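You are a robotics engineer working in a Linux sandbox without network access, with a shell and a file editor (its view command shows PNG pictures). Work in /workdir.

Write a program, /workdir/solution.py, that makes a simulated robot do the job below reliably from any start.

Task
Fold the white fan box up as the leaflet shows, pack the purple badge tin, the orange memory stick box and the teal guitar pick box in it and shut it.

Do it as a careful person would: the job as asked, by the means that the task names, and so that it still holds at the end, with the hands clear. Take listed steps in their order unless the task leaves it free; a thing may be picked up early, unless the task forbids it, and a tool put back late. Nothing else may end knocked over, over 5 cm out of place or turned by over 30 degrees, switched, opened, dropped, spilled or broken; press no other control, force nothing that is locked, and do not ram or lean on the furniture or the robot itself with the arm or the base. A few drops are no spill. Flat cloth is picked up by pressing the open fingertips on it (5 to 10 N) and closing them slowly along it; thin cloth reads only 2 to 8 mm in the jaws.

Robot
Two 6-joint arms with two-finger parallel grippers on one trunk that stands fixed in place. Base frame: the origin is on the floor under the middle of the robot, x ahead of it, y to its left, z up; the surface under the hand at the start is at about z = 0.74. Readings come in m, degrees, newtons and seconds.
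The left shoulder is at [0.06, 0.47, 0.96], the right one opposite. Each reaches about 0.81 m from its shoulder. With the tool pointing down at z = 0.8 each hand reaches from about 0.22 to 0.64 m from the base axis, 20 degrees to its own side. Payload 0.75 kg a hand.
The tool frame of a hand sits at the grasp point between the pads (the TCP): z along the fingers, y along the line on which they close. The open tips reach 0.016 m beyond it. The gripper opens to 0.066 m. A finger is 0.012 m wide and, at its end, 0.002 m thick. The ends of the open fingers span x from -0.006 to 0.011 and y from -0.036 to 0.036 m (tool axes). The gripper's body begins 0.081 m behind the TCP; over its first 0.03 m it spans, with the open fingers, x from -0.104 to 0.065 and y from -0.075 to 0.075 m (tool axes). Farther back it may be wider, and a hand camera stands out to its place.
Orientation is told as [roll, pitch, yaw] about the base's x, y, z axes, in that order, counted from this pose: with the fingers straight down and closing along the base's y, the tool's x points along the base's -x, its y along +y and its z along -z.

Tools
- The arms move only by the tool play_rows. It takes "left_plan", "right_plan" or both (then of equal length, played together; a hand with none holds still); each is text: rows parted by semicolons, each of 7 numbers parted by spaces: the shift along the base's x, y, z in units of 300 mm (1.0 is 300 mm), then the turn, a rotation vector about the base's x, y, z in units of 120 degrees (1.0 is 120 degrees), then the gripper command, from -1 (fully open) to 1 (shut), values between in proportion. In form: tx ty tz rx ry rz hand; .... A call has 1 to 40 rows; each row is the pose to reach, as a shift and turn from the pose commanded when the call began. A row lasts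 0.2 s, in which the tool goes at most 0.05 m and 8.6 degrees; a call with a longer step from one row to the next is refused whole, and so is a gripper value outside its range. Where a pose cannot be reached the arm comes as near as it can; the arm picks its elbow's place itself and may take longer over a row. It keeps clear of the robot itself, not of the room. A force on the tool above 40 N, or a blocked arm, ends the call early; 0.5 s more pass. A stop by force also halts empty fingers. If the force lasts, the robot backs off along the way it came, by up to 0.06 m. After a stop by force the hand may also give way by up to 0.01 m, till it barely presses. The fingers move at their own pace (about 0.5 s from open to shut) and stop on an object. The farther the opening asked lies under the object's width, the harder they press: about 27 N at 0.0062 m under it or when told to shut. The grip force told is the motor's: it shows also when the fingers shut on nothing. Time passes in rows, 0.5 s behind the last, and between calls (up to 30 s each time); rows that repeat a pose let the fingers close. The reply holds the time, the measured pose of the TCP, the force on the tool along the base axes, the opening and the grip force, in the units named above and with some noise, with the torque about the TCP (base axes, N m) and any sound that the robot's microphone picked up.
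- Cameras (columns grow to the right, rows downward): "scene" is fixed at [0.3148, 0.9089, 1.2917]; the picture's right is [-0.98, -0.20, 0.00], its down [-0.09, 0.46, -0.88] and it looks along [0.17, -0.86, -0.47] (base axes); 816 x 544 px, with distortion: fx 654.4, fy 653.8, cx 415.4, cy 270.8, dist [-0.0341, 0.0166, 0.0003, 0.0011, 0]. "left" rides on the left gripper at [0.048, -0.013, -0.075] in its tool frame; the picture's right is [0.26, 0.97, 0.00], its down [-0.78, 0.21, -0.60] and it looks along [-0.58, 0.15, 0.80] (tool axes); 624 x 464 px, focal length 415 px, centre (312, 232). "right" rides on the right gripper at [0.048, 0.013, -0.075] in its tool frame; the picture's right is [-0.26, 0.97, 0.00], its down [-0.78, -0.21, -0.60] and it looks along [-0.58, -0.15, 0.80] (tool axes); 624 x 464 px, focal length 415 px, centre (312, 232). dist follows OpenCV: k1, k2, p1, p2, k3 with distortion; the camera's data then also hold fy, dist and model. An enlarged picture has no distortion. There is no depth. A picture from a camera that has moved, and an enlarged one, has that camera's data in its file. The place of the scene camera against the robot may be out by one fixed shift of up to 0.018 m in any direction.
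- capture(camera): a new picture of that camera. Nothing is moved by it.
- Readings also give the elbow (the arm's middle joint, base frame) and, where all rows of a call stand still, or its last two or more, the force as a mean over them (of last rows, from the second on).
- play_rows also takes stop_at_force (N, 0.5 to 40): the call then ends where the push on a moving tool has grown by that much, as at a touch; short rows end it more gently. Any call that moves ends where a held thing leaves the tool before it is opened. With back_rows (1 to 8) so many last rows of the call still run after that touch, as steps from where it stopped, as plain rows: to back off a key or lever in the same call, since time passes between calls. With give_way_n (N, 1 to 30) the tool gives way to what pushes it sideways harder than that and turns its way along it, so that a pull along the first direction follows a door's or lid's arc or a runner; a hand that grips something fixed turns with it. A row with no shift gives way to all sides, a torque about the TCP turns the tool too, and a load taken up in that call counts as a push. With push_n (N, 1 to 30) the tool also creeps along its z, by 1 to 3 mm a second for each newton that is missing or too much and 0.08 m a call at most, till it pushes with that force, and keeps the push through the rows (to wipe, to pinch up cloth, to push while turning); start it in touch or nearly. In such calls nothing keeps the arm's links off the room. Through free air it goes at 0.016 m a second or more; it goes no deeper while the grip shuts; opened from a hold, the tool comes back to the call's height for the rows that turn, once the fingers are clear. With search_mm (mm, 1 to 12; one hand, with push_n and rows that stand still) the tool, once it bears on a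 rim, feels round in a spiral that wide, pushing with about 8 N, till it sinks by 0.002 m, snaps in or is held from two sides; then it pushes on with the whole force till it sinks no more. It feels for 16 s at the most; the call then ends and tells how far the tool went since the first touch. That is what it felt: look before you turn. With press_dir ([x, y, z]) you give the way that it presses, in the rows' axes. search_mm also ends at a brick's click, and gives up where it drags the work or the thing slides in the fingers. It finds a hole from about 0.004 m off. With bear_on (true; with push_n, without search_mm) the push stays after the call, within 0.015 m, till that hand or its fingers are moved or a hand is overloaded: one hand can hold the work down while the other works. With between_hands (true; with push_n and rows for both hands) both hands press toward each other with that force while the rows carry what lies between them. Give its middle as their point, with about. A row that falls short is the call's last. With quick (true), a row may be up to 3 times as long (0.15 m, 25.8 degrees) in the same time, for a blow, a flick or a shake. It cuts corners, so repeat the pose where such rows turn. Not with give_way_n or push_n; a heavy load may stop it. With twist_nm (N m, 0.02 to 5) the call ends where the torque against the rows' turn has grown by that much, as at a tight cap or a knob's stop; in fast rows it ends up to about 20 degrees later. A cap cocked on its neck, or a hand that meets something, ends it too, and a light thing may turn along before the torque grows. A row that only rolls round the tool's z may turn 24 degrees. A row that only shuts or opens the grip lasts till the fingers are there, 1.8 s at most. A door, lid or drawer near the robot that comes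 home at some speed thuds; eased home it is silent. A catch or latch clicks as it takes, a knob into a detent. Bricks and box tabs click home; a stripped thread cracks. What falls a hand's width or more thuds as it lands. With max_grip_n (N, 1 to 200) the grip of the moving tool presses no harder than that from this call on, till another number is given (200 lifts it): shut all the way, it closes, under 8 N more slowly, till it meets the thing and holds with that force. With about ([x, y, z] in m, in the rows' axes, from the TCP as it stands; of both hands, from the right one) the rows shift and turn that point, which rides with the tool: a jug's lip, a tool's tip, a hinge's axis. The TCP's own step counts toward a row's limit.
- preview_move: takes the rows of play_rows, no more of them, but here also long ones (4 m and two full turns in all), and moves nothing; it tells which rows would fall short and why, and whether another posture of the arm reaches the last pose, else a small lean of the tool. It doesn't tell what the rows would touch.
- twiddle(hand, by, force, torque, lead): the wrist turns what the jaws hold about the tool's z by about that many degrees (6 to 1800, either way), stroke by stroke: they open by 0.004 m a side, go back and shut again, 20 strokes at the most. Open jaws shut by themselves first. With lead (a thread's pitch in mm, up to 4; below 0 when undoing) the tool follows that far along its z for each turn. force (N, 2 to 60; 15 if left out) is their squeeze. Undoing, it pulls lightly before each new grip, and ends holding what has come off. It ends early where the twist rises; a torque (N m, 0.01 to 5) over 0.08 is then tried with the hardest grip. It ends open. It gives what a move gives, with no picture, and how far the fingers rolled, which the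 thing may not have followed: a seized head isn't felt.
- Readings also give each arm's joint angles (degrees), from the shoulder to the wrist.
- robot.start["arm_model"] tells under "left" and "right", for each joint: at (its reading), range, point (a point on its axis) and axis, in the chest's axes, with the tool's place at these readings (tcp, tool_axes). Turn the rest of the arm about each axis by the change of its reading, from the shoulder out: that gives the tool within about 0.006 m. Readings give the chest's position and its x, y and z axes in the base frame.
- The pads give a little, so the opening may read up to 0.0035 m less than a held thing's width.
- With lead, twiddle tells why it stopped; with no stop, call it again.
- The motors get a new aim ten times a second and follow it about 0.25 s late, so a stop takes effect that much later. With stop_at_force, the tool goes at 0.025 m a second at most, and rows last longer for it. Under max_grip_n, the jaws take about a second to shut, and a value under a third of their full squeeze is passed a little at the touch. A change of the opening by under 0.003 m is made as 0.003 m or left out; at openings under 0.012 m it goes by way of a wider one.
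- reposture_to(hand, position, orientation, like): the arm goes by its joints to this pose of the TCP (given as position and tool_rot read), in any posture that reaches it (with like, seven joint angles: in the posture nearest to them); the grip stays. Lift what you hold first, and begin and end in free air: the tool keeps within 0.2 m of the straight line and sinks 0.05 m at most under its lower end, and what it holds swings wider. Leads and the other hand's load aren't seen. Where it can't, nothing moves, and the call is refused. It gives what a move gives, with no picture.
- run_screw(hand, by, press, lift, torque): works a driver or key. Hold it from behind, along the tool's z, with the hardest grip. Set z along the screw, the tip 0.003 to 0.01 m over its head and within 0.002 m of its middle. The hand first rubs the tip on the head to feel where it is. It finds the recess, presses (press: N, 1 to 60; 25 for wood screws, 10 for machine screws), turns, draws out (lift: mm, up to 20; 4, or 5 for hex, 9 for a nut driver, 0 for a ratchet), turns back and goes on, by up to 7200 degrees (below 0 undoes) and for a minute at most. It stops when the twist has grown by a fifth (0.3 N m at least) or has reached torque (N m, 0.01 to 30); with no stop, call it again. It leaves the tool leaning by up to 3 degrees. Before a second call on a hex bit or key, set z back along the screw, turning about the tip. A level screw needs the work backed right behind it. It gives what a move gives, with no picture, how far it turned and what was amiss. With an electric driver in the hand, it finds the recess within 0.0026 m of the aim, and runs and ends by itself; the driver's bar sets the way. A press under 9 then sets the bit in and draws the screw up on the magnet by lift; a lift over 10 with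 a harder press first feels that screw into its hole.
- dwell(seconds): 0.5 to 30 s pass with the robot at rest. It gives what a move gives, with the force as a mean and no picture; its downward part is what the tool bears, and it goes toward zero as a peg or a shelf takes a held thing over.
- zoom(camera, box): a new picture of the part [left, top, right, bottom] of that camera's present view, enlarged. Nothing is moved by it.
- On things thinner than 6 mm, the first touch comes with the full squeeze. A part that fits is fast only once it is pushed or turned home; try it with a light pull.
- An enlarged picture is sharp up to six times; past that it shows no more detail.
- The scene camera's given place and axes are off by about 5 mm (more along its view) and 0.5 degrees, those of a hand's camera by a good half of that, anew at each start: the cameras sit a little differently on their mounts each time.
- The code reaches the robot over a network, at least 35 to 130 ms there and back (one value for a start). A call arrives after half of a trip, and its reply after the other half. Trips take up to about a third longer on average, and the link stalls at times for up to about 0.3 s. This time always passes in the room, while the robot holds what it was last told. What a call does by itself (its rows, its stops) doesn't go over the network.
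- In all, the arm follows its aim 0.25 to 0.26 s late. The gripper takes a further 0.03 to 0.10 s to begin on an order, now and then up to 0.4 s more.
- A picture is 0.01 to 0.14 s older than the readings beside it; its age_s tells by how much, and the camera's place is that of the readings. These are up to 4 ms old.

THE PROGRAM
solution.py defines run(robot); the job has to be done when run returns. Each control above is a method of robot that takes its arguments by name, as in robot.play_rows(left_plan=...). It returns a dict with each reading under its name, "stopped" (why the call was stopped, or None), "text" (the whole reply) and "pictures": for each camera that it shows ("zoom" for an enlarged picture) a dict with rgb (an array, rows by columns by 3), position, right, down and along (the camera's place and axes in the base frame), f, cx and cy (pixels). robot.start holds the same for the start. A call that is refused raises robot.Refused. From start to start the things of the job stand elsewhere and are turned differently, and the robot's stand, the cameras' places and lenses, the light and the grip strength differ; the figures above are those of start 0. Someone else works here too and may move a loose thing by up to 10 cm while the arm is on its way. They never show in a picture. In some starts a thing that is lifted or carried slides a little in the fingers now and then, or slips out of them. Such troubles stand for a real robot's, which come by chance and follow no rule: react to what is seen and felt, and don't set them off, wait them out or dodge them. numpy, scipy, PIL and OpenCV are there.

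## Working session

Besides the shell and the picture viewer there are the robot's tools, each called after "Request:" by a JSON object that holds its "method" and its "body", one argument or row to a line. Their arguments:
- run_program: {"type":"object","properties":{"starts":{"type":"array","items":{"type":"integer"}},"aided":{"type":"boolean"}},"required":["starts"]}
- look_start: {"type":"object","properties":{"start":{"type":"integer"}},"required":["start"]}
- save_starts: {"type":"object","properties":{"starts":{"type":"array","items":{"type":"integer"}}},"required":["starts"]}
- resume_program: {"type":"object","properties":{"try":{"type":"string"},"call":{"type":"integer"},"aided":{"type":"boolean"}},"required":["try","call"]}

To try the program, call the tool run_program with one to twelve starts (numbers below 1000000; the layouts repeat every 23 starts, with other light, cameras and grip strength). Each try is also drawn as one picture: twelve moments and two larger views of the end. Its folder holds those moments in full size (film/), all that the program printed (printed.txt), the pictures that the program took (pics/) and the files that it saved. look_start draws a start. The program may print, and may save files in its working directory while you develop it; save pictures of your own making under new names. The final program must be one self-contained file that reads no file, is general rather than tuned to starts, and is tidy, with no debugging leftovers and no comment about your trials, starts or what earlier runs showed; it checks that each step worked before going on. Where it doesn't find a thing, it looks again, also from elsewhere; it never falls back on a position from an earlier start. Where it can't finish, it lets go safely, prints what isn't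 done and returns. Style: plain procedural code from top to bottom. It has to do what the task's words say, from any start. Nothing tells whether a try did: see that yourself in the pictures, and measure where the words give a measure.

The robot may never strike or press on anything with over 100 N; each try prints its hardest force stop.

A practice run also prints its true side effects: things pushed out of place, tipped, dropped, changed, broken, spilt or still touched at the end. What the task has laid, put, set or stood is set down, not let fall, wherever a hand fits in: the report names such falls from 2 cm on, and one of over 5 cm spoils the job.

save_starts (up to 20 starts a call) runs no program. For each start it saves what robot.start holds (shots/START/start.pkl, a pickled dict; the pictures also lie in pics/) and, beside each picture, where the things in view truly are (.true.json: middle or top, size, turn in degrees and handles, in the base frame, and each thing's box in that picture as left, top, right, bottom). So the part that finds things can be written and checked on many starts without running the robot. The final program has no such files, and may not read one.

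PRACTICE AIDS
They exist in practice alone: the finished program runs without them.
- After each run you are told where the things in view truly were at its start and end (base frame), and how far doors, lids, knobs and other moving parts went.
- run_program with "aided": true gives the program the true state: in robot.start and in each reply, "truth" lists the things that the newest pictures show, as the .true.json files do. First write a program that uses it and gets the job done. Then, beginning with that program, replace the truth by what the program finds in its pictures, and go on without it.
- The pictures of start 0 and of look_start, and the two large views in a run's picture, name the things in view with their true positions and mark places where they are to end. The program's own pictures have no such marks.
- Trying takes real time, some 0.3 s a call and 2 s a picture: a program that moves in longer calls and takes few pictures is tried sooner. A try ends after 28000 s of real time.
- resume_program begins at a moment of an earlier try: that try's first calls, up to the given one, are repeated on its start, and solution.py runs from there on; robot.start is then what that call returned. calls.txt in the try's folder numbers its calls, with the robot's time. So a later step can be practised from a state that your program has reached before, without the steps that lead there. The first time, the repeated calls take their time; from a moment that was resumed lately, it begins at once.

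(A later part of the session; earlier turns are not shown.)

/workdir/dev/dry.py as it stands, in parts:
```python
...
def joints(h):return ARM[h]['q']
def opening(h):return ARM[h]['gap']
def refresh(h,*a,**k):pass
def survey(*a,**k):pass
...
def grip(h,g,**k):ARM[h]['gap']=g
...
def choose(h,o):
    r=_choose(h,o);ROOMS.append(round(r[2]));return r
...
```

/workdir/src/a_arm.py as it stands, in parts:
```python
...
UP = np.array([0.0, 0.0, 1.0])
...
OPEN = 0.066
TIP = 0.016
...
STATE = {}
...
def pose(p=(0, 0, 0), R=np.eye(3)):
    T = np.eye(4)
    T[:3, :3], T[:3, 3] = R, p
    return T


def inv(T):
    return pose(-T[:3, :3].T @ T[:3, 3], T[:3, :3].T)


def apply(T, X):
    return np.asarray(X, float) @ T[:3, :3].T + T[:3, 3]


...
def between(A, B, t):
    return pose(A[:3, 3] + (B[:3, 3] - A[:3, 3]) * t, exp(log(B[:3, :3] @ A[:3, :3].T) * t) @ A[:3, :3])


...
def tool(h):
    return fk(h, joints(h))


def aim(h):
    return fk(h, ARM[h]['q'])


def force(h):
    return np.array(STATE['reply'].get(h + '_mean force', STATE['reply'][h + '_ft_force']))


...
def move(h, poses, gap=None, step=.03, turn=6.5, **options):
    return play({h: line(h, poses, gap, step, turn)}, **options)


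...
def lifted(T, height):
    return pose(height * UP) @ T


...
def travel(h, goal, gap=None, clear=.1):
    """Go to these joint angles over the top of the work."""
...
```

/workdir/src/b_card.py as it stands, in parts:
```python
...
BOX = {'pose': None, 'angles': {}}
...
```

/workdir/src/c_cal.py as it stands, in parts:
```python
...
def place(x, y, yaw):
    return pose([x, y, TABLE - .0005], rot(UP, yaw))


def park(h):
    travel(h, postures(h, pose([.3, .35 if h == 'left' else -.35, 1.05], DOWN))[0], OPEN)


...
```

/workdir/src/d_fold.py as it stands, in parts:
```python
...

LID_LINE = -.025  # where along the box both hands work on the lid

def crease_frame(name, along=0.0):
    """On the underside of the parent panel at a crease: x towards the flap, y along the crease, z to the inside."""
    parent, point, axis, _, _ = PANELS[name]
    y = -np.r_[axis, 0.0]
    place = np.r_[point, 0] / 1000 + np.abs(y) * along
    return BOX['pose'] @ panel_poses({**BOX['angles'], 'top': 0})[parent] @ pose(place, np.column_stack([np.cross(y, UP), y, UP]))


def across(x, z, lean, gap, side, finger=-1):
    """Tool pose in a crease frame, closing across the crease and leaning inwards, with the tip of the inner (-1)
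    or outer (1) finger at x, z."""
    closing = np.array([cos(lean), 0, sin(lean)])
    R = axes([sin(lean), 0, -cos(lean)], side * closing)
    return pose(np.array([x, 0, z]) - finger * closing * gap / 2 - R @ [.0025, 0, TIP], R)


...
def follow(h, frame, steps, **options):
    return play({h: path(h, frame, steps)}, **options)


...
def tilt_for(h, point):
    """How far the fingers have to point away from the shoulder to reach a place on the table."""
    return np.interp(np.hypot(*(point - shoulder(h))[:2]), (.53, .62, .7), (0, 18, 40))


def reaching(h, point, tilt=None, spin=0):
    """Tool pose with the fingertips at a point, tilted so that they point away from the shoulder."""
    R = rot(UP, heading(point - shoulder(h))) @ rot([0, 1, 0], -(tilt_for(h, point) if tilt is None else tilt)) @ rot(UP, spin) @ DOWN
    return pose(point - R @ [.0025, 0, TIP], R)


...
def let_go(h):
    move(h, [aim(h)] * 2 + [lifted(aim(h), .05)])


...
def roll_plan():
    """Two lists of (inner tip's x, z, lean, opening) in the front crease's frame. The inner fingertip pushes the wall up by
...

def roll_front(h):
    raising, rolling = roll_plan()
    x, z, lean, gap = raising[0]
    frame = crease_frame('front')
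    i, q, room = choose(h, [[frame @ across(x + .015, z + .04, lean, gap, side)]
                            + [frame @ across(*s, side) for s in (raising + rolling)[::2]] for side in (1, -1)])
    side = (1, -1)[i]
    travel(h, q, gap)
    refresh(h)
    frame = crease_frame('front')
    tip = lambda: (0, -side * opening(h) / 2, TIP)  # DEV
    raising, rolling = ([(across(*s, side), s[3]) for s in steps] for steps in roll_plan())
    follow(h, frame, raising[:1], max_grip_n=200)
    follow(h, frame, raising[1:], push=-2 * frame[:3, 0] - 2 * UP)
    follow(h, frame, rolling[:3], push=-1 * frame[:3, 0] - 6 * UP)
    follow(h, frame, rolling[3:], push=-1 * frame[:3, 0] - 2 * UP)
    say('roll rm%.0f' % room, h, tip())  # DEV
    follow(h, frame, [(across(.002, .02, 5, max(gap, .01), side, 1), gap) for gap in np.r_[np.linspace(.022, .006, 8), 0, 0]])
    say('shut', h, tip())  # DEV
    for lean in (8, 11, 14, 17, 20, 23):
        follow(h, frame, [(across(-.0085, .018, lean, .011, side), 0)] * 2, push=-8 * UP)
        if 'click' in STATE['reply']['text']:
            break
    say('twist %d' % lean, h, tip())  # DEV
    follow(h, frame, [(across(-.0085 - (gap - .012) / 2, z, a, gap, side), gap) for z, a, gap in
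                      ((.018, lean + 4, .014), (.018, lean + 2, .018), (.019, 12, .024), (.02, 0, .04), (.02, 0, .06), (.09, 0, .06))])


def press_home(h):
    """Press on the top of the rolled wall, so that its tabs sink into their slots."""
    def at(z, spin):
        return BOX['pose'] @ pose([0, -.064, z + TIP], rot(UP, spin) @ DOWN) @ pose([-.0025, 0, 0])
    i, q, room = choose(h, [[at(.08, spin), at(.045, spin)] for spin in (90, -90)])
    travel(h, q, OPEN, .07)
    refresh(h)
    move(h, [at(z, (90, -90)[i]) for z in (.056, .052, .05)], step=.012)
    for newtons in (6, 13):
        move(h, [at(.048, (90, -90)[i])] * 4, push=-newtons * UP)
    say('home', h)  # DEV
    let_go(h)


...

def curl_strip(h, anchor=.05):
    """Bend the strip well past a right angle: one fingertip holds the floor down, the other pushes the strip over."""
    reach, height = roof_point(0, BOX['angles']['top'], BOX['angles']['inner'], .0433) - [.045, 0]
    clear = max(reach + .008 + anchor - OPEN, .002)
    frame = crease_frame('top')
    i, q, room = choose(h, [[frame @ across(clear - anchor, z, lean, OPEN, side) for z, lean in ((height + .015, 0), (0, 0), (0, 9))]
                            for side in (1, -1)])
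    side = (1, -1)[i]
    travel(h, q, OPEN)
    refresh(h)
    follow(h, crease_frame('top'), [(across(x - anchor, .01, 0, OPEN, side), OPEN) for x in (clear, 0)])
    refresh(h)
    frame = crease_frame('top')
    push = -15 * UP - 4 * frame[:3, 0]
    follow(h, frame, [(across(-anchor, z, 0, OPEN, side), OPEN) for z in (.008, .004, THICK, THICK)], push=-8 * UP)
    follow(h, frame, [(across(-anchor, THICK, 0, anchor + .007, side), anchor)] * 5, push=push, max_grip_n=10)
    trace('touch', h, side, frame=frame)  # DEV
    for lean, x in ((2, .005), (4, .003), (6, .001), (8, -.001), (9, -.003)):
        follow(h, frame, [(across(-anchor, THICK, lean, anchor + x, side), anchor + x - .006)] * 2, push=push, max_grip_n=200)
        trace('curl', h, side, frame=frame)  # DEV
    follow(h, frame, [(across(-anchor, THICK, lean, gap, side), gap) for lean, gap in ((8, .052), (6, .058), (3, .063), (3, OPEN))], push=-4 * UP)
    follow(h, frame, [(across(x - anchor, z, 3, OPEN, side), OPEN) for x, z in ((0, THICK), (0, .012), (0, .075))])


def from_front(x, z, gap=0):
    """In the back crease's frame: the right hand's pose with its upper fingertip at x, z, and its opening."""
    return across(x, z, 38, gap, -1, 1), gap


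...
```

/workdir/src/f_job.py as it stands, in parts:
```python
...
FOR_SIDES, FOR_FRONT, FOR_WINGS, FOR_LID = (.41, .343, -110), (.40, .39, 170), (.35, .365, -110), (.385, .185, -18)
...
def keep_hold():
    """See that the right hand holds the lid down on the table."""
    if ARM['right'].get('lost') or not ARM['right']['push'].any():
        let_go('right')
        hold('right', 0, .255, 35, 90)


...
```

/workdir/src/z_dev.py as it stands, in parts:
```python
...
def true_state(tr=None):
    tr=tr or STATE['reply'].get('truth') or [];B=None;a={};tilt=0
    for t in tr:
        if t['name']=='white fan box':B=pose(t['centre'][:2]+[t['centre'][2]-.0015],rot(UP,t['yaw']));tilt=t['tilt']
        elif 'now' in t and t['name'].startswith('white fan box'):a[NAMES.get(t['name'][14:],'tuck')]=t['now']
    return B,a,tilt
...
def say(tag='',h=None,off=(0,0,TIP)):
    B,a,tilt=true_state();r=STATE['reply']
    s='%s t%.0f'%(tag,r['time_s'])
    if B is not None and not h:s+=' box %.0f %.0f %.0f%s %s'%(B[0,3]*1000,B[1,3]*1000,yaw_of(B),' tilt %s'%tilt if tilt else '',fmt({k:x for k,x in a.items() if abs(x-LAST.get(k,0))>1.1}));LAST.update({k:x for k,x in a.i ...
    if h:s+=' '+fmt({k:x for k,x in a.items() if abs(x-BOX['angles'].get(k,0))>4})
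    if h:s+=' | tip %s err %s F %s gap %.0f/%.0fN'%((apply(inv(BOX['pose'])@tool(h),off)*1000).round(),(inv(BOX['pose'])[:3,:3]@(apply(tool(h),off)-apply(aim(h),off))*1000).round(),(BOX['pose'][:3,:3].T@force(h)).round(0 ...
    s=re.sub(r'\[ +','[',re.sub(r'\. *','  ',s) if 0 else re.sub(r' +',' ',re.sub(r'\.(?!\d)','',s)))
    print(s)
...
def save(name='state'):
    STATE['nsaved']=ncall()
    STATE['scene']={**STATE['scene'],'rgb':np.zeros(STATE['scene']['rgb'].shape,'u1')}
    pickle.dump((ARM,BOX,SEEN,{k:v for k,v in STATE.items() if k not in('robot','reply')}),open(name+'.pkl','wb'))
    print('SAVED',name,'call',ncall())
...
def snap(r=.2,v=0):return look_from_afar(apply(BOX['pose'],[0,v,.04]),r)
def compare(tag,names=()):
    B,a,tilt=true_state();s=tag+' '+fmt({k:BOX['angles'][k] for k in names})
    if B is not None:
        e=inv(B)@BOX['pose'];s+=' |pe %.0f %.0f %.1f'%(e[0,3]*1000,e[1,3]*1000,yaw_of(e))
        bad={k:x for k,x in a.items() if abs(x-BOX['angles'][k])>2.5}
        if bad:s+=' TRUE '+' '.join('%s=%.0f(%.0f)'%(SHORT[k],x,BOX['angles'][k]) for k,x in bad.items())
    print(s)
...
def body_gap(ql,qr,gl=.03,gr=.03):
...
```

```bash
cd /workdir; cat src/f_job.py src/z_dev.py dev/build.py dev/m1.py dev/m2.py dev/dry.py
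```

```text
# ---------------------------------------------------------------- the job

FOR_SIDES, FOR_FRONT, FOR_WINGS, FOR_LID = (.41, .343, -110), (.40, .39, 170), (.35, .365, -110), (.385, .185, -18)


def angle(*names):
    return sum(BOX['angles'][name] for name in names)


def do(step, *args, **options):
    """Do a step; if the box turns out to lie elsewhere, find it and begin the step again."""
    for _ in range(3):
        try:
            return step(*args, **options)
        except Moved:
            print('MOVED')  # DEV
            survey()
    raise Stuck('the box keeps moving')


def lay_out():
    """Bring the flat blank to where its sides are folded. While it is turned, the wing that is pushed stays well on the table."""
    def to_turn():
        return (FOR_SIDES[2] - heading(BOX['pose'][:, 0]) + 180) % 360 - 180
    height = .0025
    for _ in range(24):
        before = to_turn()
        turn = np.clip(before, -45, 45) * (abs(before) > 4)
        spot = place(*FOR_SIDES)[:3, 3] + BOX['pose'][:3, 3] - nudged(turn)[:3, 3]
        spot[0] = max(spot[0], .33 - BOX['pose'][0, :2] @ [np.sign(turn) * .135, .18])
        if np.linalg.norm(spot - BOX['pose'][:3, 3]) > (.025 if turn else .012):
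            drag('left', spot)
            survey()
        elif turn:
            free = do(nudge, 'left', turn, height)
            survey()
            height += .0009 if not free else -.0007 if (before - to_turn()) / turn < .4 else 0
        else:
            return
        say('brought %.1f' % (height * 1000))  # DEV
    raise Stuck('the flat box does not move')


def bring(station):
    """Carry the box to where the next folds are made."""
    goal = place(*station)
    for _ in range(6):
        distance, turn = apart(BOX['pose'], goal)
        if distance < .014 and turn < 5:
            return
        do(carry, 'left', between(BOX['pose'], goal, min(1, 100 / max(turn, 1))))
        survey()
        say('brought')  # DEV
    raise Stuck('the box does not move')


def keep_hold():
    """See that the right hand holds the lid down on the table."""
    if ARM['right'].get('lost') or not ARM['right']['push'].any():
        let_go('right')
        hold('right', 0, .255, 35, 90)


def stand_up(name, enough, least, along=0.0):
    """Pinch a side wall or a wing again and again, until it stays upright."""
    u = EDGES[name][1] / 2000
    for _ in range(9):
        before = angle(name)
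        if before > enough:
            break
        do(pinch, 'left', name, 165 if along == 0 else 170, along, 42 if before > 50 and along == 0 else 38)
        survey([(name, before - 5, min(before + 55, 105))], u, along)
    if angle(name) < least:
        raise Stuck('a side wall or a wing does not stay up')


def raise_sides():
    lay_out()
    for name in ('sideL', 'sideR'):
        stand_up(name, 83, 77)


def fold_ears():
    bring(FOR_FRONT)
    calibrate('right', (.1, .24), 7)
    survey([(name, -25, 15) for name in PANELS if 'ear' in name])
    for name in ('back_earL', 'back_earR', 'front_earL', 'front_earR'):
        for _ in range(3):
            if angle(name) > 74:
                break
            keep_hold()
            do(fold_ear, 'left', name, 165)
            survey([(name, angle(name) - 5, 100)], *np.sign(PANELS[name][3][0]) * .04)
        if angle(name) < 68:
            raise Stuck('an ear does not stay in')


def crease_front():
    """Bend the three creases of the front wall beforehand, so that it rolls over where it should."""
    for _ in range(6):
        if angle('top', 'inner') > 52:
            break
        keep_hold()
        do(pinch, 'left', 'inner', 106, most=40)
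        survey([('inner', angle('inner') - 5, 70)], v=-.1)
        BOX['angles'].update(top=.22 * angle('top', 'inner'), inner=.78 * angle('top', 'inner'))
    for _ in range(2):
        keep_hold()
        do(bend_strip, 'left')
        survey([('top', angle('top') - 5, 60)], v=-.1)
    for _ in range(5):
        if angle('front') > 33:
            break
        keep_hold()
        do(pinch, 'left', 'front', 76)
        survey([('front', angle('front') - 5, 60)], v=-.08)
import pickle,re
np.set_printoptions(precision=2,suppress=True,linewidth=200)
VIEWS=[];LOG=[];LAST={}
def save_log():pickle.dump((LOG,ARM),open('log.pkl','wb'))
NAMES={'left side':'sideL','right side':'sideR','left front ear':'front_earL','right front ear':'front_earR','left back ear':'back_earL','right back ear':'back_earR','front wall':'front','wall top':'top','inner wall':'inner','back wall':'back','lid':'lid','left lid wing':'wingL','right lid wing':'wingR'}
SHORT={'sideL':'sL','sideR':'sR','front_earL':'feL','front_earR':'feR','back_earL':'beL','back_earR':'beR','front':'F','top':'T','inner':'I','back':'B','lid':'Lid','wingL':'wL','wingR':'wR','tuck':'tk'}
def true_state(tr=None):
    tr=tr or STATE['reply'].get('truth') or [];B=None;a={};tilt=0
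    for t in tr:
        if t['name']=='white fan box':B=pose(t['centre'][:2]+[t['centre'][2]-.0015],rot(UP,t['yaw']));tilt=t['tilt']
        elif 'now' in t and t['name'].startswith('white fan box'):a[NAMES.get(t['name'][14:],'tuck')]=t['now']
    return B,a,tilt
def fmt(a):return ' '.join('%s=%.0f'%(SHORT[k],a[k]) for k in SHORT if k in a)
def yaw_of(B):return np.degrees(np.arctan2(B[1,0],B[0,0]))
def say(tag='',h=None,off=(0,0,TIP)):
    B,a,tilt=true_state();r=STATE['reply']
    s='%s t%.0f'%(tag,r['time_s'])
    if B is not None and not h:s+=' box %.0f %.0f %.0f%s %s'%(B[0,3]*1000,B[1,3]*1000,yaw_of(B),' tilt %s'%tilt if tilt else '',fmt({k:x for k,x in a.items() if abs(x-LAST.get(k,0))>1.1}));LAST.update({k:x for k,x in a.items() if abs(x-LAST.get(k,0))>1.1})
    if h:s+=' '+fmt({k:x for k,x in a.items() if abs(x-BOX['angles'].get(k,0))>4})
    if h:s+=' | tip %s err %s F %s gap %.0f/%.0fN'%((apply(inv(BOX['pose'])@tool(h),off)*1000).round(),(inv(BOX['pose'])[:3,:3]@(apply(tool(h),off)-apply(aim(h),off))*1000).round(),(BOX['pose'][:3,:3].T@force(h)).round(0),opening(h)*1000,r[h+'_grip_force'])
    s=re.sub(r'\[ +','[',re.sub(r'\. *','  ',s) if 0 else re.sub(r' +',' ',re.sub(r'\.(?!\d)','',s)))
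    print(s)
def ncall():return STATE['robot']._n-1+STATE.get('n0',0)
def save(name='state'):
    STATE['nsaved']=ncall()
    STATE['scene']={**STATE['scene'],'rgb':np.zeros(STATE['scene']['rgb'].shape,'u1')}
    pickle.dump((ARM,BOX,SEEN,{k:v for k,v in STATE.items() if k not in('robot','reply')}),open(name+'.pkl','wb'))
    print('SAVED',name,'call',ncall())
def save_views():
    pickle.dump(([({k:v for k,v in w.items() if k!='channels'}|{'hidden':w['hidden'].astype('u1')},a,b,t) for w,a,b,t in VIEWS],ARM,SEEN,BOX),open('views.pkl','wb'))
def load(robot,blob):
    import base64,zlib
    a,b,s,st=pickle.loads(zlib.decompress(base64.b64decode(blob)))
    for h in HANDS:ARM[h].update(a[h])
    for h in HANDS:ARM[h].setdefault('push',np.zeros(3))
    BOX.update(b);SEEN.update(s);STATE.update(st);STATE.update(robot=robot,reply=robot.start,n0=st.get('nsaved',38))
def overlay(view,name=None):
    C=inv(BOX['pose'])@view_pose(view);im=view['rgb'][...,::-1].copy();im[view['hidden']>0]//=2
    sm,n,kind=visible_edges(view,C,BOX['angles'],SAMPLES);px,_=project(view,C,model_points(sm,BOX['angles']))
    for p,k in zip(px,kind):cv2.circle(im,tuple((p*16).astype(int)),18,(0,0,255) if k else (255,255,0),-1,cv2.LINE_AA,4)
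    if name:cv2.imwrite('o_%03d_%s.png'%(ncall(),name),im)
    return im
def snap(r=.2,v=0):return look_from_afar(apply(BOX['pose'],[0,v,.04]),r)
def compare(tag,names=()):
    B,a,tilt=true_state();s=tag+' '+fmt({k:BOX['angles'][k] for k in names})
    if B is not None:
        e=inv(B)@BOX['pose'];s+=' |pe %.0f %.0f %.1f'%(e[0,3]*1000,e[1,3]*1000,yaw_of(e))
        bad={k:x for k,x in a.items() if abs(x-BOX['angles'][k])>2.5}
        if bad:s+=' TRUE '+' '.join('%s=%.0f(%.0f)'%(SHORT[k],x,BOX['angles'][k]) for k,x in bad.items())
    print(s)
def run(robot):
    if BLOB:load(robot,BLOB)
    else:set_up(robot)
    try:main(robot)
    finally:save();save_views()

def body_gap(ql,qr,gl=.03,gr=.03):
    from scipy.spatial import cKDTree
    def cloud(h,q,g):
        out=[];rng=np.random.default_rng(0)
        for b in arm_bodies(h,q,g):
            i=rng.integers(0,len(b),(600,3));w=rng.dirichlet([.4]*3,600);out.append(np.vstack([b,(b[i]*w[...,None]).sum(1)]))
        return np.vstack(out)
    return cKDTree(cloud('left',ql,gl)).query(cloud('right',qr,gr))[0].min()

def rewind(n,hs=('left',)):
    STATE['n0']=n
    for h in hs:ARM[h].update(q=joints(h),sent=read_pose(h),lost=True,push=np.zeros(3),gap=opening(h))
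def trace(tag,h,side,names=('front','top','inner'),frame=None):
    B,a,tilt=true_state();F=frame if frame is not None else crease_frame('front')
    p=apply(inv(F)@tool(h),[0,-side*opening(h)/2,TIP])*1000;f=F[:3,:3].T@force(h)
    print(tag,' '.join('%s=%.0f'%(SHORT[k],a[k]) for k in names if k in a),'tip %.1f %.1f lean %.0f gap %.1f/%.0f F %.0f %.0f'%(p[0],p[2],np.degrees(np.arcsin((inv(F)@tool(h))[0,2])),opening(h)*1000,STATE['reply'][h+'_grip_force'],f[0],f[2]))
import sys,glob,base64,zlib
# build.py experiment.py [state.pkl]
s=''.join(open(f).read() for f in sorted(glob.glob('/workdir/src/*.py')))
if len(sys.argv)>2:s+='\nBLOB=%r\n'%base64.b64encode(zlib.compress(open(glob.glob(sys.argv[2])[0],'rb').read()))
else:s+='\nBLOB=None\n'
s+=open(sys.argv[1]).read()
compile(s,'solution.py','exec');open('/workdir/solution.py','w').write(s)
def main(robot):
    for h in HANDS:resync(h)
    for h in HANDS:park(h)
    find_blank();say('found');compare('')
    calibrate('left',(-.08,.12));park('left');calibrate_scene();compare('');save('s0')
    raise_sides();say('sides');save('s1')
    fold_ears();say('ears');save('s2')
    crease_front();say('front');save('s3')
    keep_hold();roll_front('left');say('rolled')
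def main(robot):
    for _ in range(5):
        if angle('top', 'inner') > 42:
            break
        keep_hold()
        do(pinch, 'left', 'inner', 88, most=38)
        survey([('inner', angle('inner') - 5, 70)], v=-.1)
        BOX['angles'].update(top=.22 * angle('top', 'inner'), inner=.78 * angle('top', 'inner'))
    say('I');save('sI')
    do(bend_strip, 'left')
    BOX['angles']['inner']=46;survey([('top', 10, 60)], v=-.1);say('T');save('sT')
    for _ in range(2):
        curl_strip('left')
        survey([('top', angle('top') - 5, 90)], v=-.1);say('C');save('sC%d'%_)
exec(open('/workdir/dev/lib.py').read())
class R0:start=pickle.load(open('/workdir/shots/0/start.pkl','rb'))
set_up(R0)
def play(plans,push=(0,0,0),**k):
    for h,p in plans.items():ARM[h].update(q=p[-1][0],gap=p[-1][1])
    return True
def joints(h):return ARM[h]['q']
def opening(h):return ARM[h]['gap']
def refresh(h,*a,**k):pass
def survey(*a,**k):pass
def say(*a,**k):pass
def grip(h,g,**k):ARM[h]['gap']=g
def settle(*a,**k):pass
_choose=choose
def choose(h,o):
    r=_choose(h,o);ROOMS.append(round(r[2]));return r
ROOMS=[]
```

```bash
cd /workdir; cp -r src dev/src_076; python3 - <<'E'
import re
s=open('src/d_fold.py').read()
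a=s.index('def curl_strip');b=s.index('def from_front')
s=s[:a]+s[b:]
a=s.index('def roll_front');b=s.index('def press_home')
s=s[:a]+'''def roll_front():
    """Roll the front wall over with the left hand, which ends with the double wall clamped between its fingers."""
    h, raising, rolling = 'left', *roll_plan()
    x, z, lean, gap = raising[0]
    frame = crease_frame('front', ROLL_LINE)
    _, q, room = choose(h, [[frame @ across(x + .015, z + .04, lean, gap, 1)] + [frame @ across(*s, 1) for s in (raising + rolling)[::2]]])
    travel(h, q, gap)
    refresh(h)
    frame = crease_frame('front', ROLL_LINE)
    tip = lambda: (0, -opening(h) / 2, TIP)  # DEV
    raising, rolling = ([(across(*s, 1), s[3]) for s in steps] for steps in roll_plan())
    follow(h, frame, raising[:1], max_grip_n=200)
    follow(h, frame, raising[1:], push=-2 * frame[:3, 0] - 2 * UP)
    follow(h, frame, rolling[:3], push=-1 * frame[:3, 0] - 6 * UP)
    follow(h, frame, rolling[3:], push=-1 * frame[:3, 0] - 2 * UP)
    say('roll rm%.0f' % room, h, tip())  # DEV
    follow(h, frame, [(across(.002, .02, 2, max(gap, .01), 1, 1), gap) for gap in np.r_[np.linspace(.022, .006, 8), 0, 0]])
    say('shut', h, tip())  # DEV
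    BOX['angles'].update(front=90, top=60, inner=120)


def haul(goals):
    """Slide the box, which the left hand holds, through these poses."""
    held = inv(BOX['pose']) @ aim('left')
    way = [BOX['pose']] + goals
    move('left', [between(A, B, t) @ held for A, B in zip(way, way[1:]) for t in np.linspace(0, 1, 5)[1:]], step=.015, turn=5)
    BOX['pose'] = goals[-1]
    say('hauled', 'left')  # DEV


def seat_tabs():
    """While the left hand keeps the double wall shut, the right presses on its top, so that the tabs sink into their slots."""
    def at(z, spin):
        point = apply(BOX['pose'], [.06, -.065, z])
        return reaching('right', point, tilt_for('right', point) + 3, spin)
    i, q, room = choose('right', [[at(.1, spin), at(.045, spin)] for spin in (90, -90)])
    spin = (90, -90)[i]
    travel('right', q, 0)
    refresh('right')
    move('right', [at(z, spin) for z in (.062, .056, .053)], step=.012)
    move('right', [at(.051, spin)] * 4, push=-6 * UP)
    say('top rm%.0f gap %.0f' % (room, 1000 * body_gap(joints('left'), joints('right'))), 'right')  # DEV
    snap(.15,-.05)  # DEV
    grip('left', 0, max_grip_n=6)
    say('eased', 'left')  # DEV
    for newtons in (12, 18):
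        move('right', [at(.048, spin)] * 4, push=-newtons * UP)
        say('press', 'right')  # DEV
    for gap in (.012, .015, .02):
        grip('left', gap)
        say('open', 'left')  # DEV
    snap(.15,-.05)  # DEV
    let_go('right')
    move('left', [aim('left')] * 2 + [lifted(aim('left'), .07)], .04, max_grip_n=200)
    BOX['angles'].update(front=90, top=88, inner=92)


'''+s[b:]
s=s.replace("LID_LINE = -.025  # where along the box both hands work on the lid","ROLL_LINE = -.035  # where along the box the left hand rolls the front wall\nLID_LINE = -.025  # where along the box both hands work on the lid")
open('src/d_fold.py','w').write(s)
s=open('src/f_job.py').read()
s=s.replace("FOR_SIDES, FOR_FRONT, FOR_WINGS, FOR_LID = (.41, .343, -110), (.40, .39, 170), (.35, .365, -110), (.385, .185, -18)",
"FOR_SIDES, FOR_FRONT, FOR_WINGS, FOR_LID = (.41, .343, -110), (.40, .39, 170), (.35, .365, -110), (.385, .185, -18)\nTO_TABS = (.40, .38, -150), (.40, .37, -110), (.395, .225, -90)")
open('src/f_job.py','w').write(s)
E
cat > dev/m2.py <<'E'
def main(robot):
    keep_hold();roll_front();say('rolled')
    let_go('right');park('right')
    haul([place(*s) for s in TO_TABS]);say('h');compare('');save('sH')
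    seat_tabs();say('seated')
    survey([('top',60,95)],v=-.05)
E
python3 dev/build.py dev/m2.py 'runs/067_*/s3.pkl'
```

```text
(no output)
```

Request:
{"method": "resume_program", "body": {
  "try": "runs/067_start0",
  "call": 483,
  "aided": true
}}

```text
start 0: the program crashed; ended at 769 s after 12 calls; force stops 0; side effects: fan box front is still touched; fan box inner is still touched; picture: runs/077_start0/film.png
truly, at the start (base frame, m): white fan box middle [0.459, 0.238, 0.741], turned -75.0 degrees; purple badge tin middle [0.434, -0.022, 0.758], turned -180.0 degrees; white fan box inside top [0.46, 0.238, 0.743], turned -75.0 degrees; orange memory stick box middle [0.399, -0.094, 0.757], turned 161.0 degrees; teal guitar pick box middle [0.397, -0.174, 0.757], turned 177.0 degrees; brown goods board middle [0.408, -0.096, 0.744], turned 168.0 degrees; white fan box inner wall middle [0.32, 0.201, 0.741], turned to 0.0 degrees (shut 90.0, open 0.0); white fan box wall top middle [0.345, 0.208, 0.741], turned to -0.0 degrees (shut 90.0, open 0.0); white fan box right front ear middle [0.395, 0.108, 0.741], turned to -0.0 degrees (shut 90.0, open 0.0); white fan box front wall middle [0.37, 0.214, 0.741], turned to -0.0 degrees (shut 90.0, open 0.0); white fan box right side middle [0.486, 0.132, 0.741], turned to 0.0 degrees (shut 90.0, open 0.0); white fan box left front ear middle [0.34, 0.319, 0.741], turned to -0.0 degrees (shut 90.0, open 0.0); white fan box left side middle [0.431, 0.343, 0.741], turned to 0.0 degrees (shut 90.0, open 0.0); white fan box right back ear middle [0.574, 0.156, 0.741], turned to 0.0 degrees (shut 90.0, open 0.0); white fan box back wall middle [0.547, 0.261, 0.741], turned to -0.0 degrees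 (shut 90.0, open 0.0); white fan box left back ear middle [0.519, 0.366, 0.741], turned to 0.0 degrees (shut 90.0, open 0.0)
truly, at the end (base frame, m): white fan box middle [0.388, 0.218, 0.742], turned -90.0 degrees; purple badge tin middle [0.434, -0.022, 0.758], turned -180.0 degrees; white fan box inside top [0.39, 0.218, 0.743], turned -90.0 degrees; orange memory stick box middle [0.399, -0.094, 0.757], turned 161.0 degrees; teal guitar pick box middle [0.397, -0.174, 0.757], turned 177.0 degrees; white fan box inner wall middle [0.326, 0.218, 0.768], turned to 119.3 degrees (shut 90.0, open 0.0); white fan box front wall middle [0.319, 0.218, 0.764], turned to 90.6 degrees (shut 90.0, open 0.0); white fan box wall top middle [0.323, 0.218, 0.788], turned to 60.1 degrees (shut 90.0, open 0.0); white fan box left side middle [0.388, 0.306, 0.764], turned to 87.9 degrees (shut 90.0, open 0.0); white fan box right front ear middle [0.322, 0.16, 0.765], turned to 90.0 degrees (shut 90.0, open 0.0); white fan box right side middle [0.388, 0.131, 0.764], turned to 87.9 degrees (shut 90.0, open 0.0); white fan box left back ear middle [0.457, 0.28, 0.765], turned to 82.6 degrees (shut 90.0, open 0.0); white fan box right back ear middle [0.457, 0.156, 0.765], turned to 83.1 degrees (shut 90.0, open 0.0); white fan box back wall middle [0.48, 0.218, 0.741], turned to 0.0 degrees (shut 90.0, open 0.0); white fan box lid middle [0.567, 0.218, 0.742], turned to -0.0 degrees (shut 90.0, open 0.0); white fan box left lid wing middle [0.57, 0.317, 0.742], turned to 0.0 degrees (shut 90.0, open 0.0)
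truly, parts that move: white fan box inner wall turns from 90 (shut) to 0 (open) degrees: 0 at the start, 0 to 121.2 on the way, 119.3 at the end; white fan box wall top turns from 90 (shut) to 0 (open) degrees: -0 at the start, -0 to 60.1 on the way, 60.1 at the end; white fan box right front ear turns from 90 (shut) to 0 (open) degrees: -0 at the start, -0 to 90.1 on the way, 90 at the end; white fan box front wall turns from 90 (shut) to 0 (open) degrees: -0 at the start, -0 to 90.6 on the way, 90.6 at the end; white fan box right side turns from 90 (shut) to 0 (open) degrees: 0 at the start, 0 to 87.9 on the way, 87.9 at the end; white fan box left front ear turns from 90 (shut) to 0 (open) degrees: -0 at the start, -0 to 90.1 on the way, 90 at the end; white fan box left side turns from 90 (shut) to 0 (open) degrees: 0 at the start, 0 to 87.9 on the way, 87.9 at the end; white fan box right back ear turns from 90 (shut) to 0 (open) degrees: 0 at the start, 0 to 83.1 on the way, 83.1 at the end
r0.75/1 roll rm25 t748 sL=87 feL=90 feR=90 F=89 T=54 I=104 | tip [-40 -50 18] err [-2 -2 0] F [-4 -1 8] gap 23/3N
shut t751 sL=88 sR=88 feL=90 feR=90 F=91 T=58 I=121 | tip [-39 -63 20] err [-2 -1 0] F [-2 0 -0] gap 8/26N
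rolled t751 box 392 390 170 sL=88 sR=88 feL=90 feR=90 beL=83 F=91 T=58 I=121
hauled t764 sL=88 sR=88 feL=90 feR=90 | tip [-39 -66 20] err [-2 0 0] F [-4 -4 4] gap 8/26N
h t764 box 388 219 -90 beR=83 T=60 I=119
  |pe -6 7 0.0 TRUE feL=90(82) sL=88(82) feR=90(84) sR=88(83)
SAVED sH call 493
r0.00/0 SAVED state call 495
Traceback (most recent call last):
  File "solution.py", line 1512, in run
    try:main(robot)
        ~~~~^^^^^^^
  File "solution.py", line 1537, in main
    seat_tabs();say('seated')
    ~~~~~~~~~^^
  File "solution.py", line 1190, in seat_tabs
    refresh('right')
    ~~~~~~~^^^^^^^^^
  File "solution.py", line 895, in refresh
    raise Moved
<run_path>.Moved
```

```bash
cd /workdir; ls runs/077_start0 runs/077_start0/pics | head -40; cat dev/mont.py; cat dev/lib.py
```

```text
runs/077_start0:
calls.txt
film
film.png
pics
printed.txt
sH.pkl
solution.py
state.pkl
views.pkl

runs/077_start0/pics:
536_zoom.json
536_zoom.png
538_left.json
538_left.png
548_right.json
548_right.png
import cv2,numpy as np,glob,sys,os
# usage: mont.py run pattern cols width [first:last:step]
run=sorted(glob.glob('/workdir/runs/%03d_*'%int(sys.argv[1])))[0]
fs=sorted(glob.glob(run+'/'+sys.argv[2]));cols=int(sys.argv[3]);w=int(sys.argv[4])
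if len(sys.argv)>5:
    a=sys.argv[5]
    fs=fs[slice(*[int(x) if x else None for x in a.split(':')])] if ':' in a else [fs[int(i)] for i in a.split(',')]
ims=[]
for f in fs:
    im=cv2.imread(f);im=(255*(im/255.)**.8).astype('u1');im=cv2.resize(im,(w,int(w*im.shape[0]/im.shape[1])),interpolation=cv2.INTER_AREA)
    cv2.putText(im,os.path.basename(f)[:-4],(4,14),0,.5,(0,255,255),1);ims.append(im)
h=max(i.shape[0] for i in ims);ims=[np.pad(i,((0,h-i.shape[0]),(0,0),(0,0))) for i in ims]
while len(ims)%cols:ims.append(ims[0]*0)
cv2.imwrite('/workdir/dev/v.png',np.vstack([np.hstack(ims[i:i+cols]) for i in range(0,len(ims),cols)]));print(len(fs))
import glob,sys,json
exec(''.join(open(f).read() for f in sorted(glob.glob('/workdir/src/*.py'))))
def load_views(run):
    v,a,s,b=pickle.load(open(glob.glob('/workdir/runs/%s_*/views.pkl'%run)[0] if '/' not in run else run,'rb'))
    for h in HANDS:ARM[h].update(a[h])
    SEEN.update(s);BOX.update(b)
    for w in v:w[0]['hidden']=w[0]['hidden'].astype('f4')
    return v
```

View /workdir/runs/077_start0/pics/548_right.png

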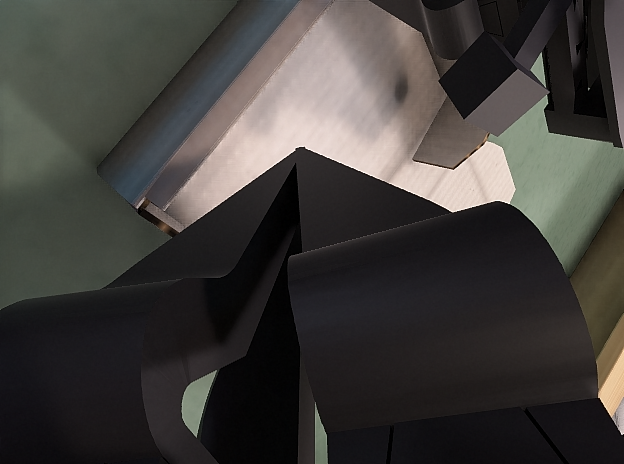

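```bash
cd /workdir; python3 - <<'E'
s=open('src/d_fold.py').read()
s=s.replace("""    BOX['angles'].update(front=90, top=60, inner=120)
""","""    BOX['angles'].update(dict.fromkeys(('sideL', 'sideR', 'front_earL', 'front_earR', 'front'), 89), top=60, inner=120)
""")
s=s.replace("""    held = inv(BOX['pose']) @ aim('left')
""","""    BOX['pose'] = BOX['pose'] @ pose([0, apply(inv(BOX['pose']) @ tool('left'), TIP * UP)[1] + .066, 0])
    held = inv(BOX['pose']) @ aim('left')
""")
s=s.replace("""    BOX['pose'] = goals[-1]
""","""    BOX['pose'] = pose((tool('left')[:3, 3] - aim('left')[:3, 3]) * [1, 1, 0]) @ goals[-1]
""")
s=s.replace("""    travel('right', q, 0)
    refresh('right')
    move('right', [at(z, spin) for z in (.062, .056, .053)], step=.012)
""","""    travel('right', q, OPEN)
    refresh('right')
    compare('')  # DEV
    move('right', [at(z, spin) for z in (.1, .1, .1, .062, .056, .053)], 0, step=.012)
""")
s=s.replace("[[at(.1, spin), at(.045, spin)] for spin in (90, -90)])\n    spin","[[at(.11, spin), at(.045, spin)] for spin in (90, -90)])\n    spin")
open('src/d_fold.py','w').write(s)
E
python3 dev/build.py dev/m2.py 'runs/067_*/s3.pkl'
```

```text
(no output)
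```

Request:
{"method": "resume_program", "body": {
  "try": "runs/067_start0",
  "call": 483,
  "aided": true
}}

```text
start 0: the program ran to its end; ended at 791 s after 30 calls; force stops 0; side effects: none; picture: runs/078_start0/film.png
truly, at the start (base frame, m): white fan box middle [0.459, 0.238, 0.741], turned -75.0 degrees; purple badge tin middle [0.434, -0.022, 0.758], turned -180.0 degrees; white fan box inside top [0.46, 0.238, 0.743], turned -75.0 degrees; orange memory stick box middle [0.399, -0.094, 0.757], turned 161.0 degrees; teal guitar pick box middle [0.397, -0.174, 0.757], turned 177.0 degrees; brown goods board middle [0.408, -0.096, 0.744], turned 168.0 degrees; white fan box inner wall middle [0.32, 0.201, 0.741], turned to 0.0 degrees (shut 90.0, open 0.0); white fan box wall top middle [0.345, 0.208, 0.741], turned to -0.0 degrees (shut 90.0, open 0.0); white fan box right front ear middle [0.395, 0.108, 0.741], turned to -0.0 degrees (shut 90.0, open 0.0); white fan box front wall middle [0.37, 0.214, 0.741], turned to -0.0 degrees (shut 90.0, open 0.0); white fan box right side middle [0.486, 0.132, 0.741], turned to 0.0 degrees (shut 90.0, open 0.0); white fan box left front ear middle [0.34, 0.319, 0.741], turned to -0.0 degrees (shut 90.0, open 0.0); white fan box left side middle [0.431, 0.343, 0.741], turned to 0.0 degrees (shut 90.0, open 0.0); white fan box right back ear middle [0.574, 0.156, 0.741], turned to 0.0 degrees (shut 90.0, open 0.0); white fan box back wall middle [0.547, 0.261, 0.741], turned to -0.0 degrees (shut 90.0, open 0.0); white fan box left back ear middle [0.519, 0.366, 0.741], turned to 0.0 degrees (shut 90.0, open 0.0)
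truly, at the end (base frame, m): white fan box middle [0.375, 0.222, 0.742], turned -89.0 degrees; purple badge tin middle [0.434, -0.022, 0.758], turned -180.0 degrees; white fan box inside top [0.377, 0.222, 0.743], turned -89.0 degrees; orange memory stick box middle [0.399, -0.094, 0.757], turned 161.0 degrees; teal guitar pick box middle [0.397, -0.174, 0.757], turned 177.0 degrees; white fan box right front ear middle [0.308, 0.16, 0.766], turned to 84.0 degrees (shut 90.0, open 0.0); white fan box right side middle [0.377, 0.133, 0.764], turned to 85.0 degrees (shut 90.0, open 0.0); white fan box inner wall middle [0.299, 0.22, 0.791], turned to 70.6 degrees (shut 90.0, open 0.0); white fan box wall top middle [0.278, 0.22, 0.781], turned to 38.6 degrees (shut 90.0, open 0.0); white fan box front wall middle [0.292, 0.22, 0.759], turned to 52.3 degrees (shut 90.0, open 0.0); white fan box right back ear middle [0.445, 0.16, 0.766], turned to 82.9 degrees (shut 90.0, open 0.0); white fan box left front ear middle [0.305, 0.28, 0.766], turned to 84.6 degrees (shut 90.0, open 0.0); white fan box back wall middle [0.467, 0.224, 0.742], turned to -0.1 degrees (shut 90.0, open 0.0); white fan box left side middle [0.373, 0.31, 0.764], turned to 86.5 degrees (shut 90.0, open 0.0); white fan box left back ear middle [0.443, 0.286, 0.766], turned to 82.4 degrees (shut 90.0, open 0.0); white fan box right lid wing middle [0.558, 0.127, 0.742], turned to 0.1 degrees (shut 90.0, open 0.0)
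truly, parts that move: white fan box inner wall turns from 90 (shut) to 0 (open) degrees: 0 at the start, 0 to 120 on the way, 70.6 at the end; white fan box wall top turns from 90 (shut) to 0 (open) degrees: -0 at the start, -0 to 70.7 on the way, 38.6 at the end; white fan box right front ear turns from 90 (shut) to 0 (open) degrees: -0 at the start, -0 to 90 on the way, 84 at the end; white fan box front wall turns from 90 (shut) to 0 (open) degrees: -0 at the start, -0 to 90.6 on the way, 52.3 at the end; white fan box right side turns from 90 (shut) to 0 (open) degrees: 0 at the start, 0 to 88.3 on the way, 85 at the end; white fan box left front ear turns from 90 (shut) to 0 (open) degrees: -0 at the start, -0 to 90 on the way, 84.6 at the end; white fan box left side turns from 90 (shut) to 0 (open) degrees: 0 at the start, 0 to 88.3 on the way, 86.5 at the end; white fan box right back ear turns from 90 (shut) to 0 (open) degrees: 0 at the start, 0 to 83.1 on the way, 82.9 at the end
r0.75/1 roll rm25 t748 sL=86 feL=90 feR=90 F=89 T=54 I=104 | tip [-39 -51 19] err [-1 -2 1] F [-2 -1 10] gap 23/4N
shut t755 sL=88 sR=88 feL=90 feR=90 F=91 T=59 I=120 | tip [-39 -63 20] err [-1 -1 0] F [-2 -0 0] gap 8/14N
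rolled t755 box 392 390 170 sL=88 sR=88 feL=90 feR=90 beL=83 F=91 T=59 I=120
hauled t768 | tip [-38 -67 20] err [-1 -1 -0] F [-5 -4 4] gap 9/14N
h t768 box 387 219 -90 beR=83 T=60
  |pe -7 7 0.0
SAVED sH call 493
r0.67/7   |pe -2 3 -0.5
top rm8 gap 26 t776 | tip [61 -62 51] err [-0 0 0] F [15 -6 15] gap 0/21N
eased t777 | tip [-43 -63 20] err [-1 -0 -0] F [-3 -0 5] gap 9/14N
press t779 | tip [60 -62 51] err [-0 0 3] F [3 -2 22] gap 0/20N
press t780 | tip [61 -62 51] err [-0 0 3] F [-0 0 30] gap 0/20N
open t781 T=71 I=107 | tip [-43 -63 19] err [-1 -0 -1] F [-3 -1 2] gap 12/1N
open t782 T=70 I=107 | tip [-41 -63 19] err [1 -1 -1] F [-1 -1 1] gap 15/0N
open t783 T=70 I=107 | tip [-41 -63 19] err [1 -1 -1] F [-1 -1 2] gap 20/0N
seated t786 box 373 224 -90 tilt 11 feL=89 feR=89 F=80 T=44 I=81 B=2 Lid=2
LOST 0.46
  sv 0.61 0.70 [0.] T=80 |pe -4 9 1.1 TRUE feR=84(89) I=71(92) T=39(80) F=52(91) feL=85(89)
SAVED state call 513
```

```bash
cd /workdir; cat > dev/m2.py <<'E'
def tr(tag):
    B,a,tilt=true_state()
    print(tag,'F%.1f T%.1f I%.1f'%(a['front'],a['top'],a['inner']),'gap %.1f/%.0f'%(opening('left')*1000,STATE['reply']['left_grip_force']),'z %.1f'%(apply(inv(BOX['pose'])@tool('right'),TIP*UP)[2]*1000),'Fz %.0f'%force('right')[2],tilt)
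def main(robot):
    def at(z, spin):
        point = apply(BOX['pose'], [.06, -.065, z])
        return reaching('right', point, tilt_for('right', point) + 3, spin)
    i, q, room = choose('right', [[at(.11, spin), at(.045, spin)] for spin in (90, -90)])
    spin = (90, -90)[i]
    travel('right', q, OPEN)
    refresh('right')
    move('right', [at(z, spin) for z in (.1, .1, .1, .062, .056, .053)], 0, step=.012)
    move('right', [at(.051, spin)] * 4, push=-6 * UP);tr('touch');save('sP')
    move('right', [at(.049, spin)] * 4, push=-12 * UP);tr('12')
    for g in (.009,.012,.009,.006,.012,.008):
        grip('left',g,max_grip_n=200);tr('g%.0f'%(g*1000))
    move('right', [at(.048, spin)] * 4, push=-20 * UP);tr('20')
    for g in (.012,.009,.006,.012,.008,.012):
        grip('left',g);tr('g%.0f'%(g*1000))
    snap(.12,-.05)
E
python3 dev/build.py dev/m2.py 'runs/078_*/sH.pkl'
```

```text
(no output)
```

Request:
{"method": "resume_program", "body": {
  "try": "runs/078_start0",
  "call": 493,
  "aided": true
}}

```text
start 0: the program ran to its end; ended at 794 s after 19 calls; force stops 0; side effects: fan box roll is still touched; picture: runs/079_start0/film.png
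truly, at the start (base frame, m): white fan box middle [0.459, 0.238, 0.741], turned -75.0 degrees; purple badge tin middle [0.434, -0.022, 0.758], turned -180.0 degrees; white fan box inside top [0.46, 0.238, 0.743], turned -75.0 degrees; orange memory stick box middle [0.399, -0.094, 0.757], turned 161.0 degrees; teal guitar pick box middle [0.397, -0.174, 0.757], turned 177.0 degrees; brown goods board middle [0.408, -0.096, 0.744], turned 168.0 degrees; white fan box inner wall middle [0.32, 0.201, 0.741], turned to 0.0 degrees (shut 90.0, open 0.0); white fan box wall top middle [0.345, 0.208, 0.741], turned to -0.0 degrees (shut 90.0, open 0.0); white fan box right front ear middle [0.395, 0.108, 0.741], turned to -0.0 degrees (shut 90.0, open 0.0); white fan box front wall middle [0.37, 0.214, 0.741], turned to -0.0 degrees (shut 90.0, open 0.0); white fan box right side middle [0.486, 0.132, 0.741], turned to 0.0 degrees (shut 90.0, open 0.0); white fan box left front ear middle [0.34, 0.319, 0.741], turned to -0.0 degrees (shut 90.0, open 0.0); white fan box left side middle [0.431, 0.343, 0.741], turned to 0.0 degrees (shut 90.0, open 0.0); white fan box right back ear middle [0.574, 0.156, 0.741], turned to 0.0 degrees (shut 90.0, open 0.0); white fan box back wall middle [0.547, 0.261, 0.741], turned to -0.0 degrees (shut 90.0, open 0.0); white fan box left back ear middle [0.519, 0.366, 0.741], turned to 0.0 degrees (shut 90.0, open 0.0)
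truly, at the end (base frame, m): white fan box middle [0.386, 0.219, 0.742], turned -90.0 degrees; purple badge tin middle [0.434, -0.022, 0.758], turned -180.0 degrees; white fan box inside top [0.388, 0.219, 0.743], turned -90.0 degrees; orange memory stick box middle [0.399, -0.094, 0.757], turned 161.0 degrees; teal guitar pick box middle [0.397, -0.174, 0.757], turned 177.0 degrees; white fan box left front ear middle [0.32, 0.277, 0.764], turned to 89.7 degrees (shut 90.0, open 0.0); white fan box right front ear middle [0.321, 0.161, 0.764], turned to 89.7 degrees (shut 90.0, open 0.0); white fan box inner wall middle [0.324, 0.219, 0.764], turned to 92.3 degrees (shut 90.0, open 0.0); white fan box front wall middle [0.317, 0.219, 0.764], turned to 90.1 degrees (shut 90.0, open 0.0); white fan box wall top middle [0.321, 0.219, 0.787], turned to 88.3 degrees (shut 90.0, open 0.0); white fan box right side middle [0.387, 0.133, 0.764], turned to 89.1 degrees (shut 90.0, open 0.0); white fan box left side middle [0.386, 0.306, 0.764], turned to 89.1 degrees (shut 90.0, open 0.0); white fan box left back ear middle [0.455, 0.281, 0.764], turned to 82.5 degrees (shut 90.0, open 0.0); white fan box right back ear middle [0.455, 0.158, 0.764], turned to 83.1 degrees (shut 90.0, open 0.0); white fan box back wall middle [0.478, 0.22, 0.742], turned to -0.0 degrees (shut 90.0, open 0.0); white fan box lid middle [0.565, 0.22, 0.742], turned to 0.0 degrees (shut 90.0, open 0.0)
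truly, parts that move: white fan box inner wall turns from 90 (shut) to 0 (open) degrees: 0 at the start, 0 to 120 on the way, 92.3 at the end; white fan box wall top turns from 90 (shut) to 0 (open) degrees: -0 at the start, -0 to 88.3 on the way, 88.3 at the end; white fan box right front ear turns from 90 (shut) to 0 (open) degrees: -0 at the start, -0 to 90 on the way, 89.7 at the end; white fan box front wall turns from 90 (shut) to 0 (open) degrees: -0 at the start, -0 to 90.6 on the way, 90.1 at the end; white fan box right side turns from 90 (shut) to 0 (open) degrees: 0 at the start, 0 to 89.1 on the way, 89.1 at the end; white fan box left front ear turns from 90 (shut) to 0 (open) degrees: -0 at the start, -0 to 90 on the way, 89.7 at the end; white fan box left side turns from 90 (shut) to 0 (open) degrees: 0 at the start, 0 to 89.1 on the way, 89.1 at the end; white fan box right back ear turns from 90 (shut) to 0 (open) degrees: 0 at the start, 0 to 83.1 on the way, 83.1 at the end
r0.64/7 touch F90.5 T60.7 I118.8 gap 8.6/14 z 51.2 Fz 18 0
SAVED sP call 497
12 F90.5 T61.0 I118.4 gap 8.6/14 z 51.1 Fz 24 0
g9 F90.5 T72.2 I108.0 gap 8.8/27 z 50.1 Fz 22 0
TEXT heard: click, click
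g12 F90.4 T80.0 I99.0 gap 12.5/0 z 49.4 Fz 20 0
g9 F90.5 T82.5 I98.1 gap 8.8/14 z 49.1 Fz 20 0
g6 F90.5 T82.5 I98.1 gap 8.8/13 z 49.1 Fz 20 0
g12 F90.5 T82.5 I96.5 gap 12.0/0 z 49.1 Fz 20 0
g8 F90.5 T83.6 I96.9 gap 9.4/4 z 48.9 Fz 20 0
20 F90.3 T84.0 I96.5 gap 9.4/5 z 48.9 Fz 28 0
g12 F90.2 T86.2 I94.4 gap 12.2/0 z 48.6 Fz 28 0
g9 F90.2 T86.6 I94.0 gap 9.6/3 z 48.6 Fz 28 0
g6 F90.2 T86.7 I93.9 gap 8.8/15 z 48.5 Fz 29 0
g12 F90.2 T87.7 I92.9 gap 11.7/0 z 48.4 Fz 29 0
g8 F90.1 T87.9 I92.7 gap 9.4/4 z 48.4 Fz 29 0
g12 F90.1 T88.3 I92.3 gap 12.2/0 z 48.4 Fz 30 0
SAVED state call 512
```

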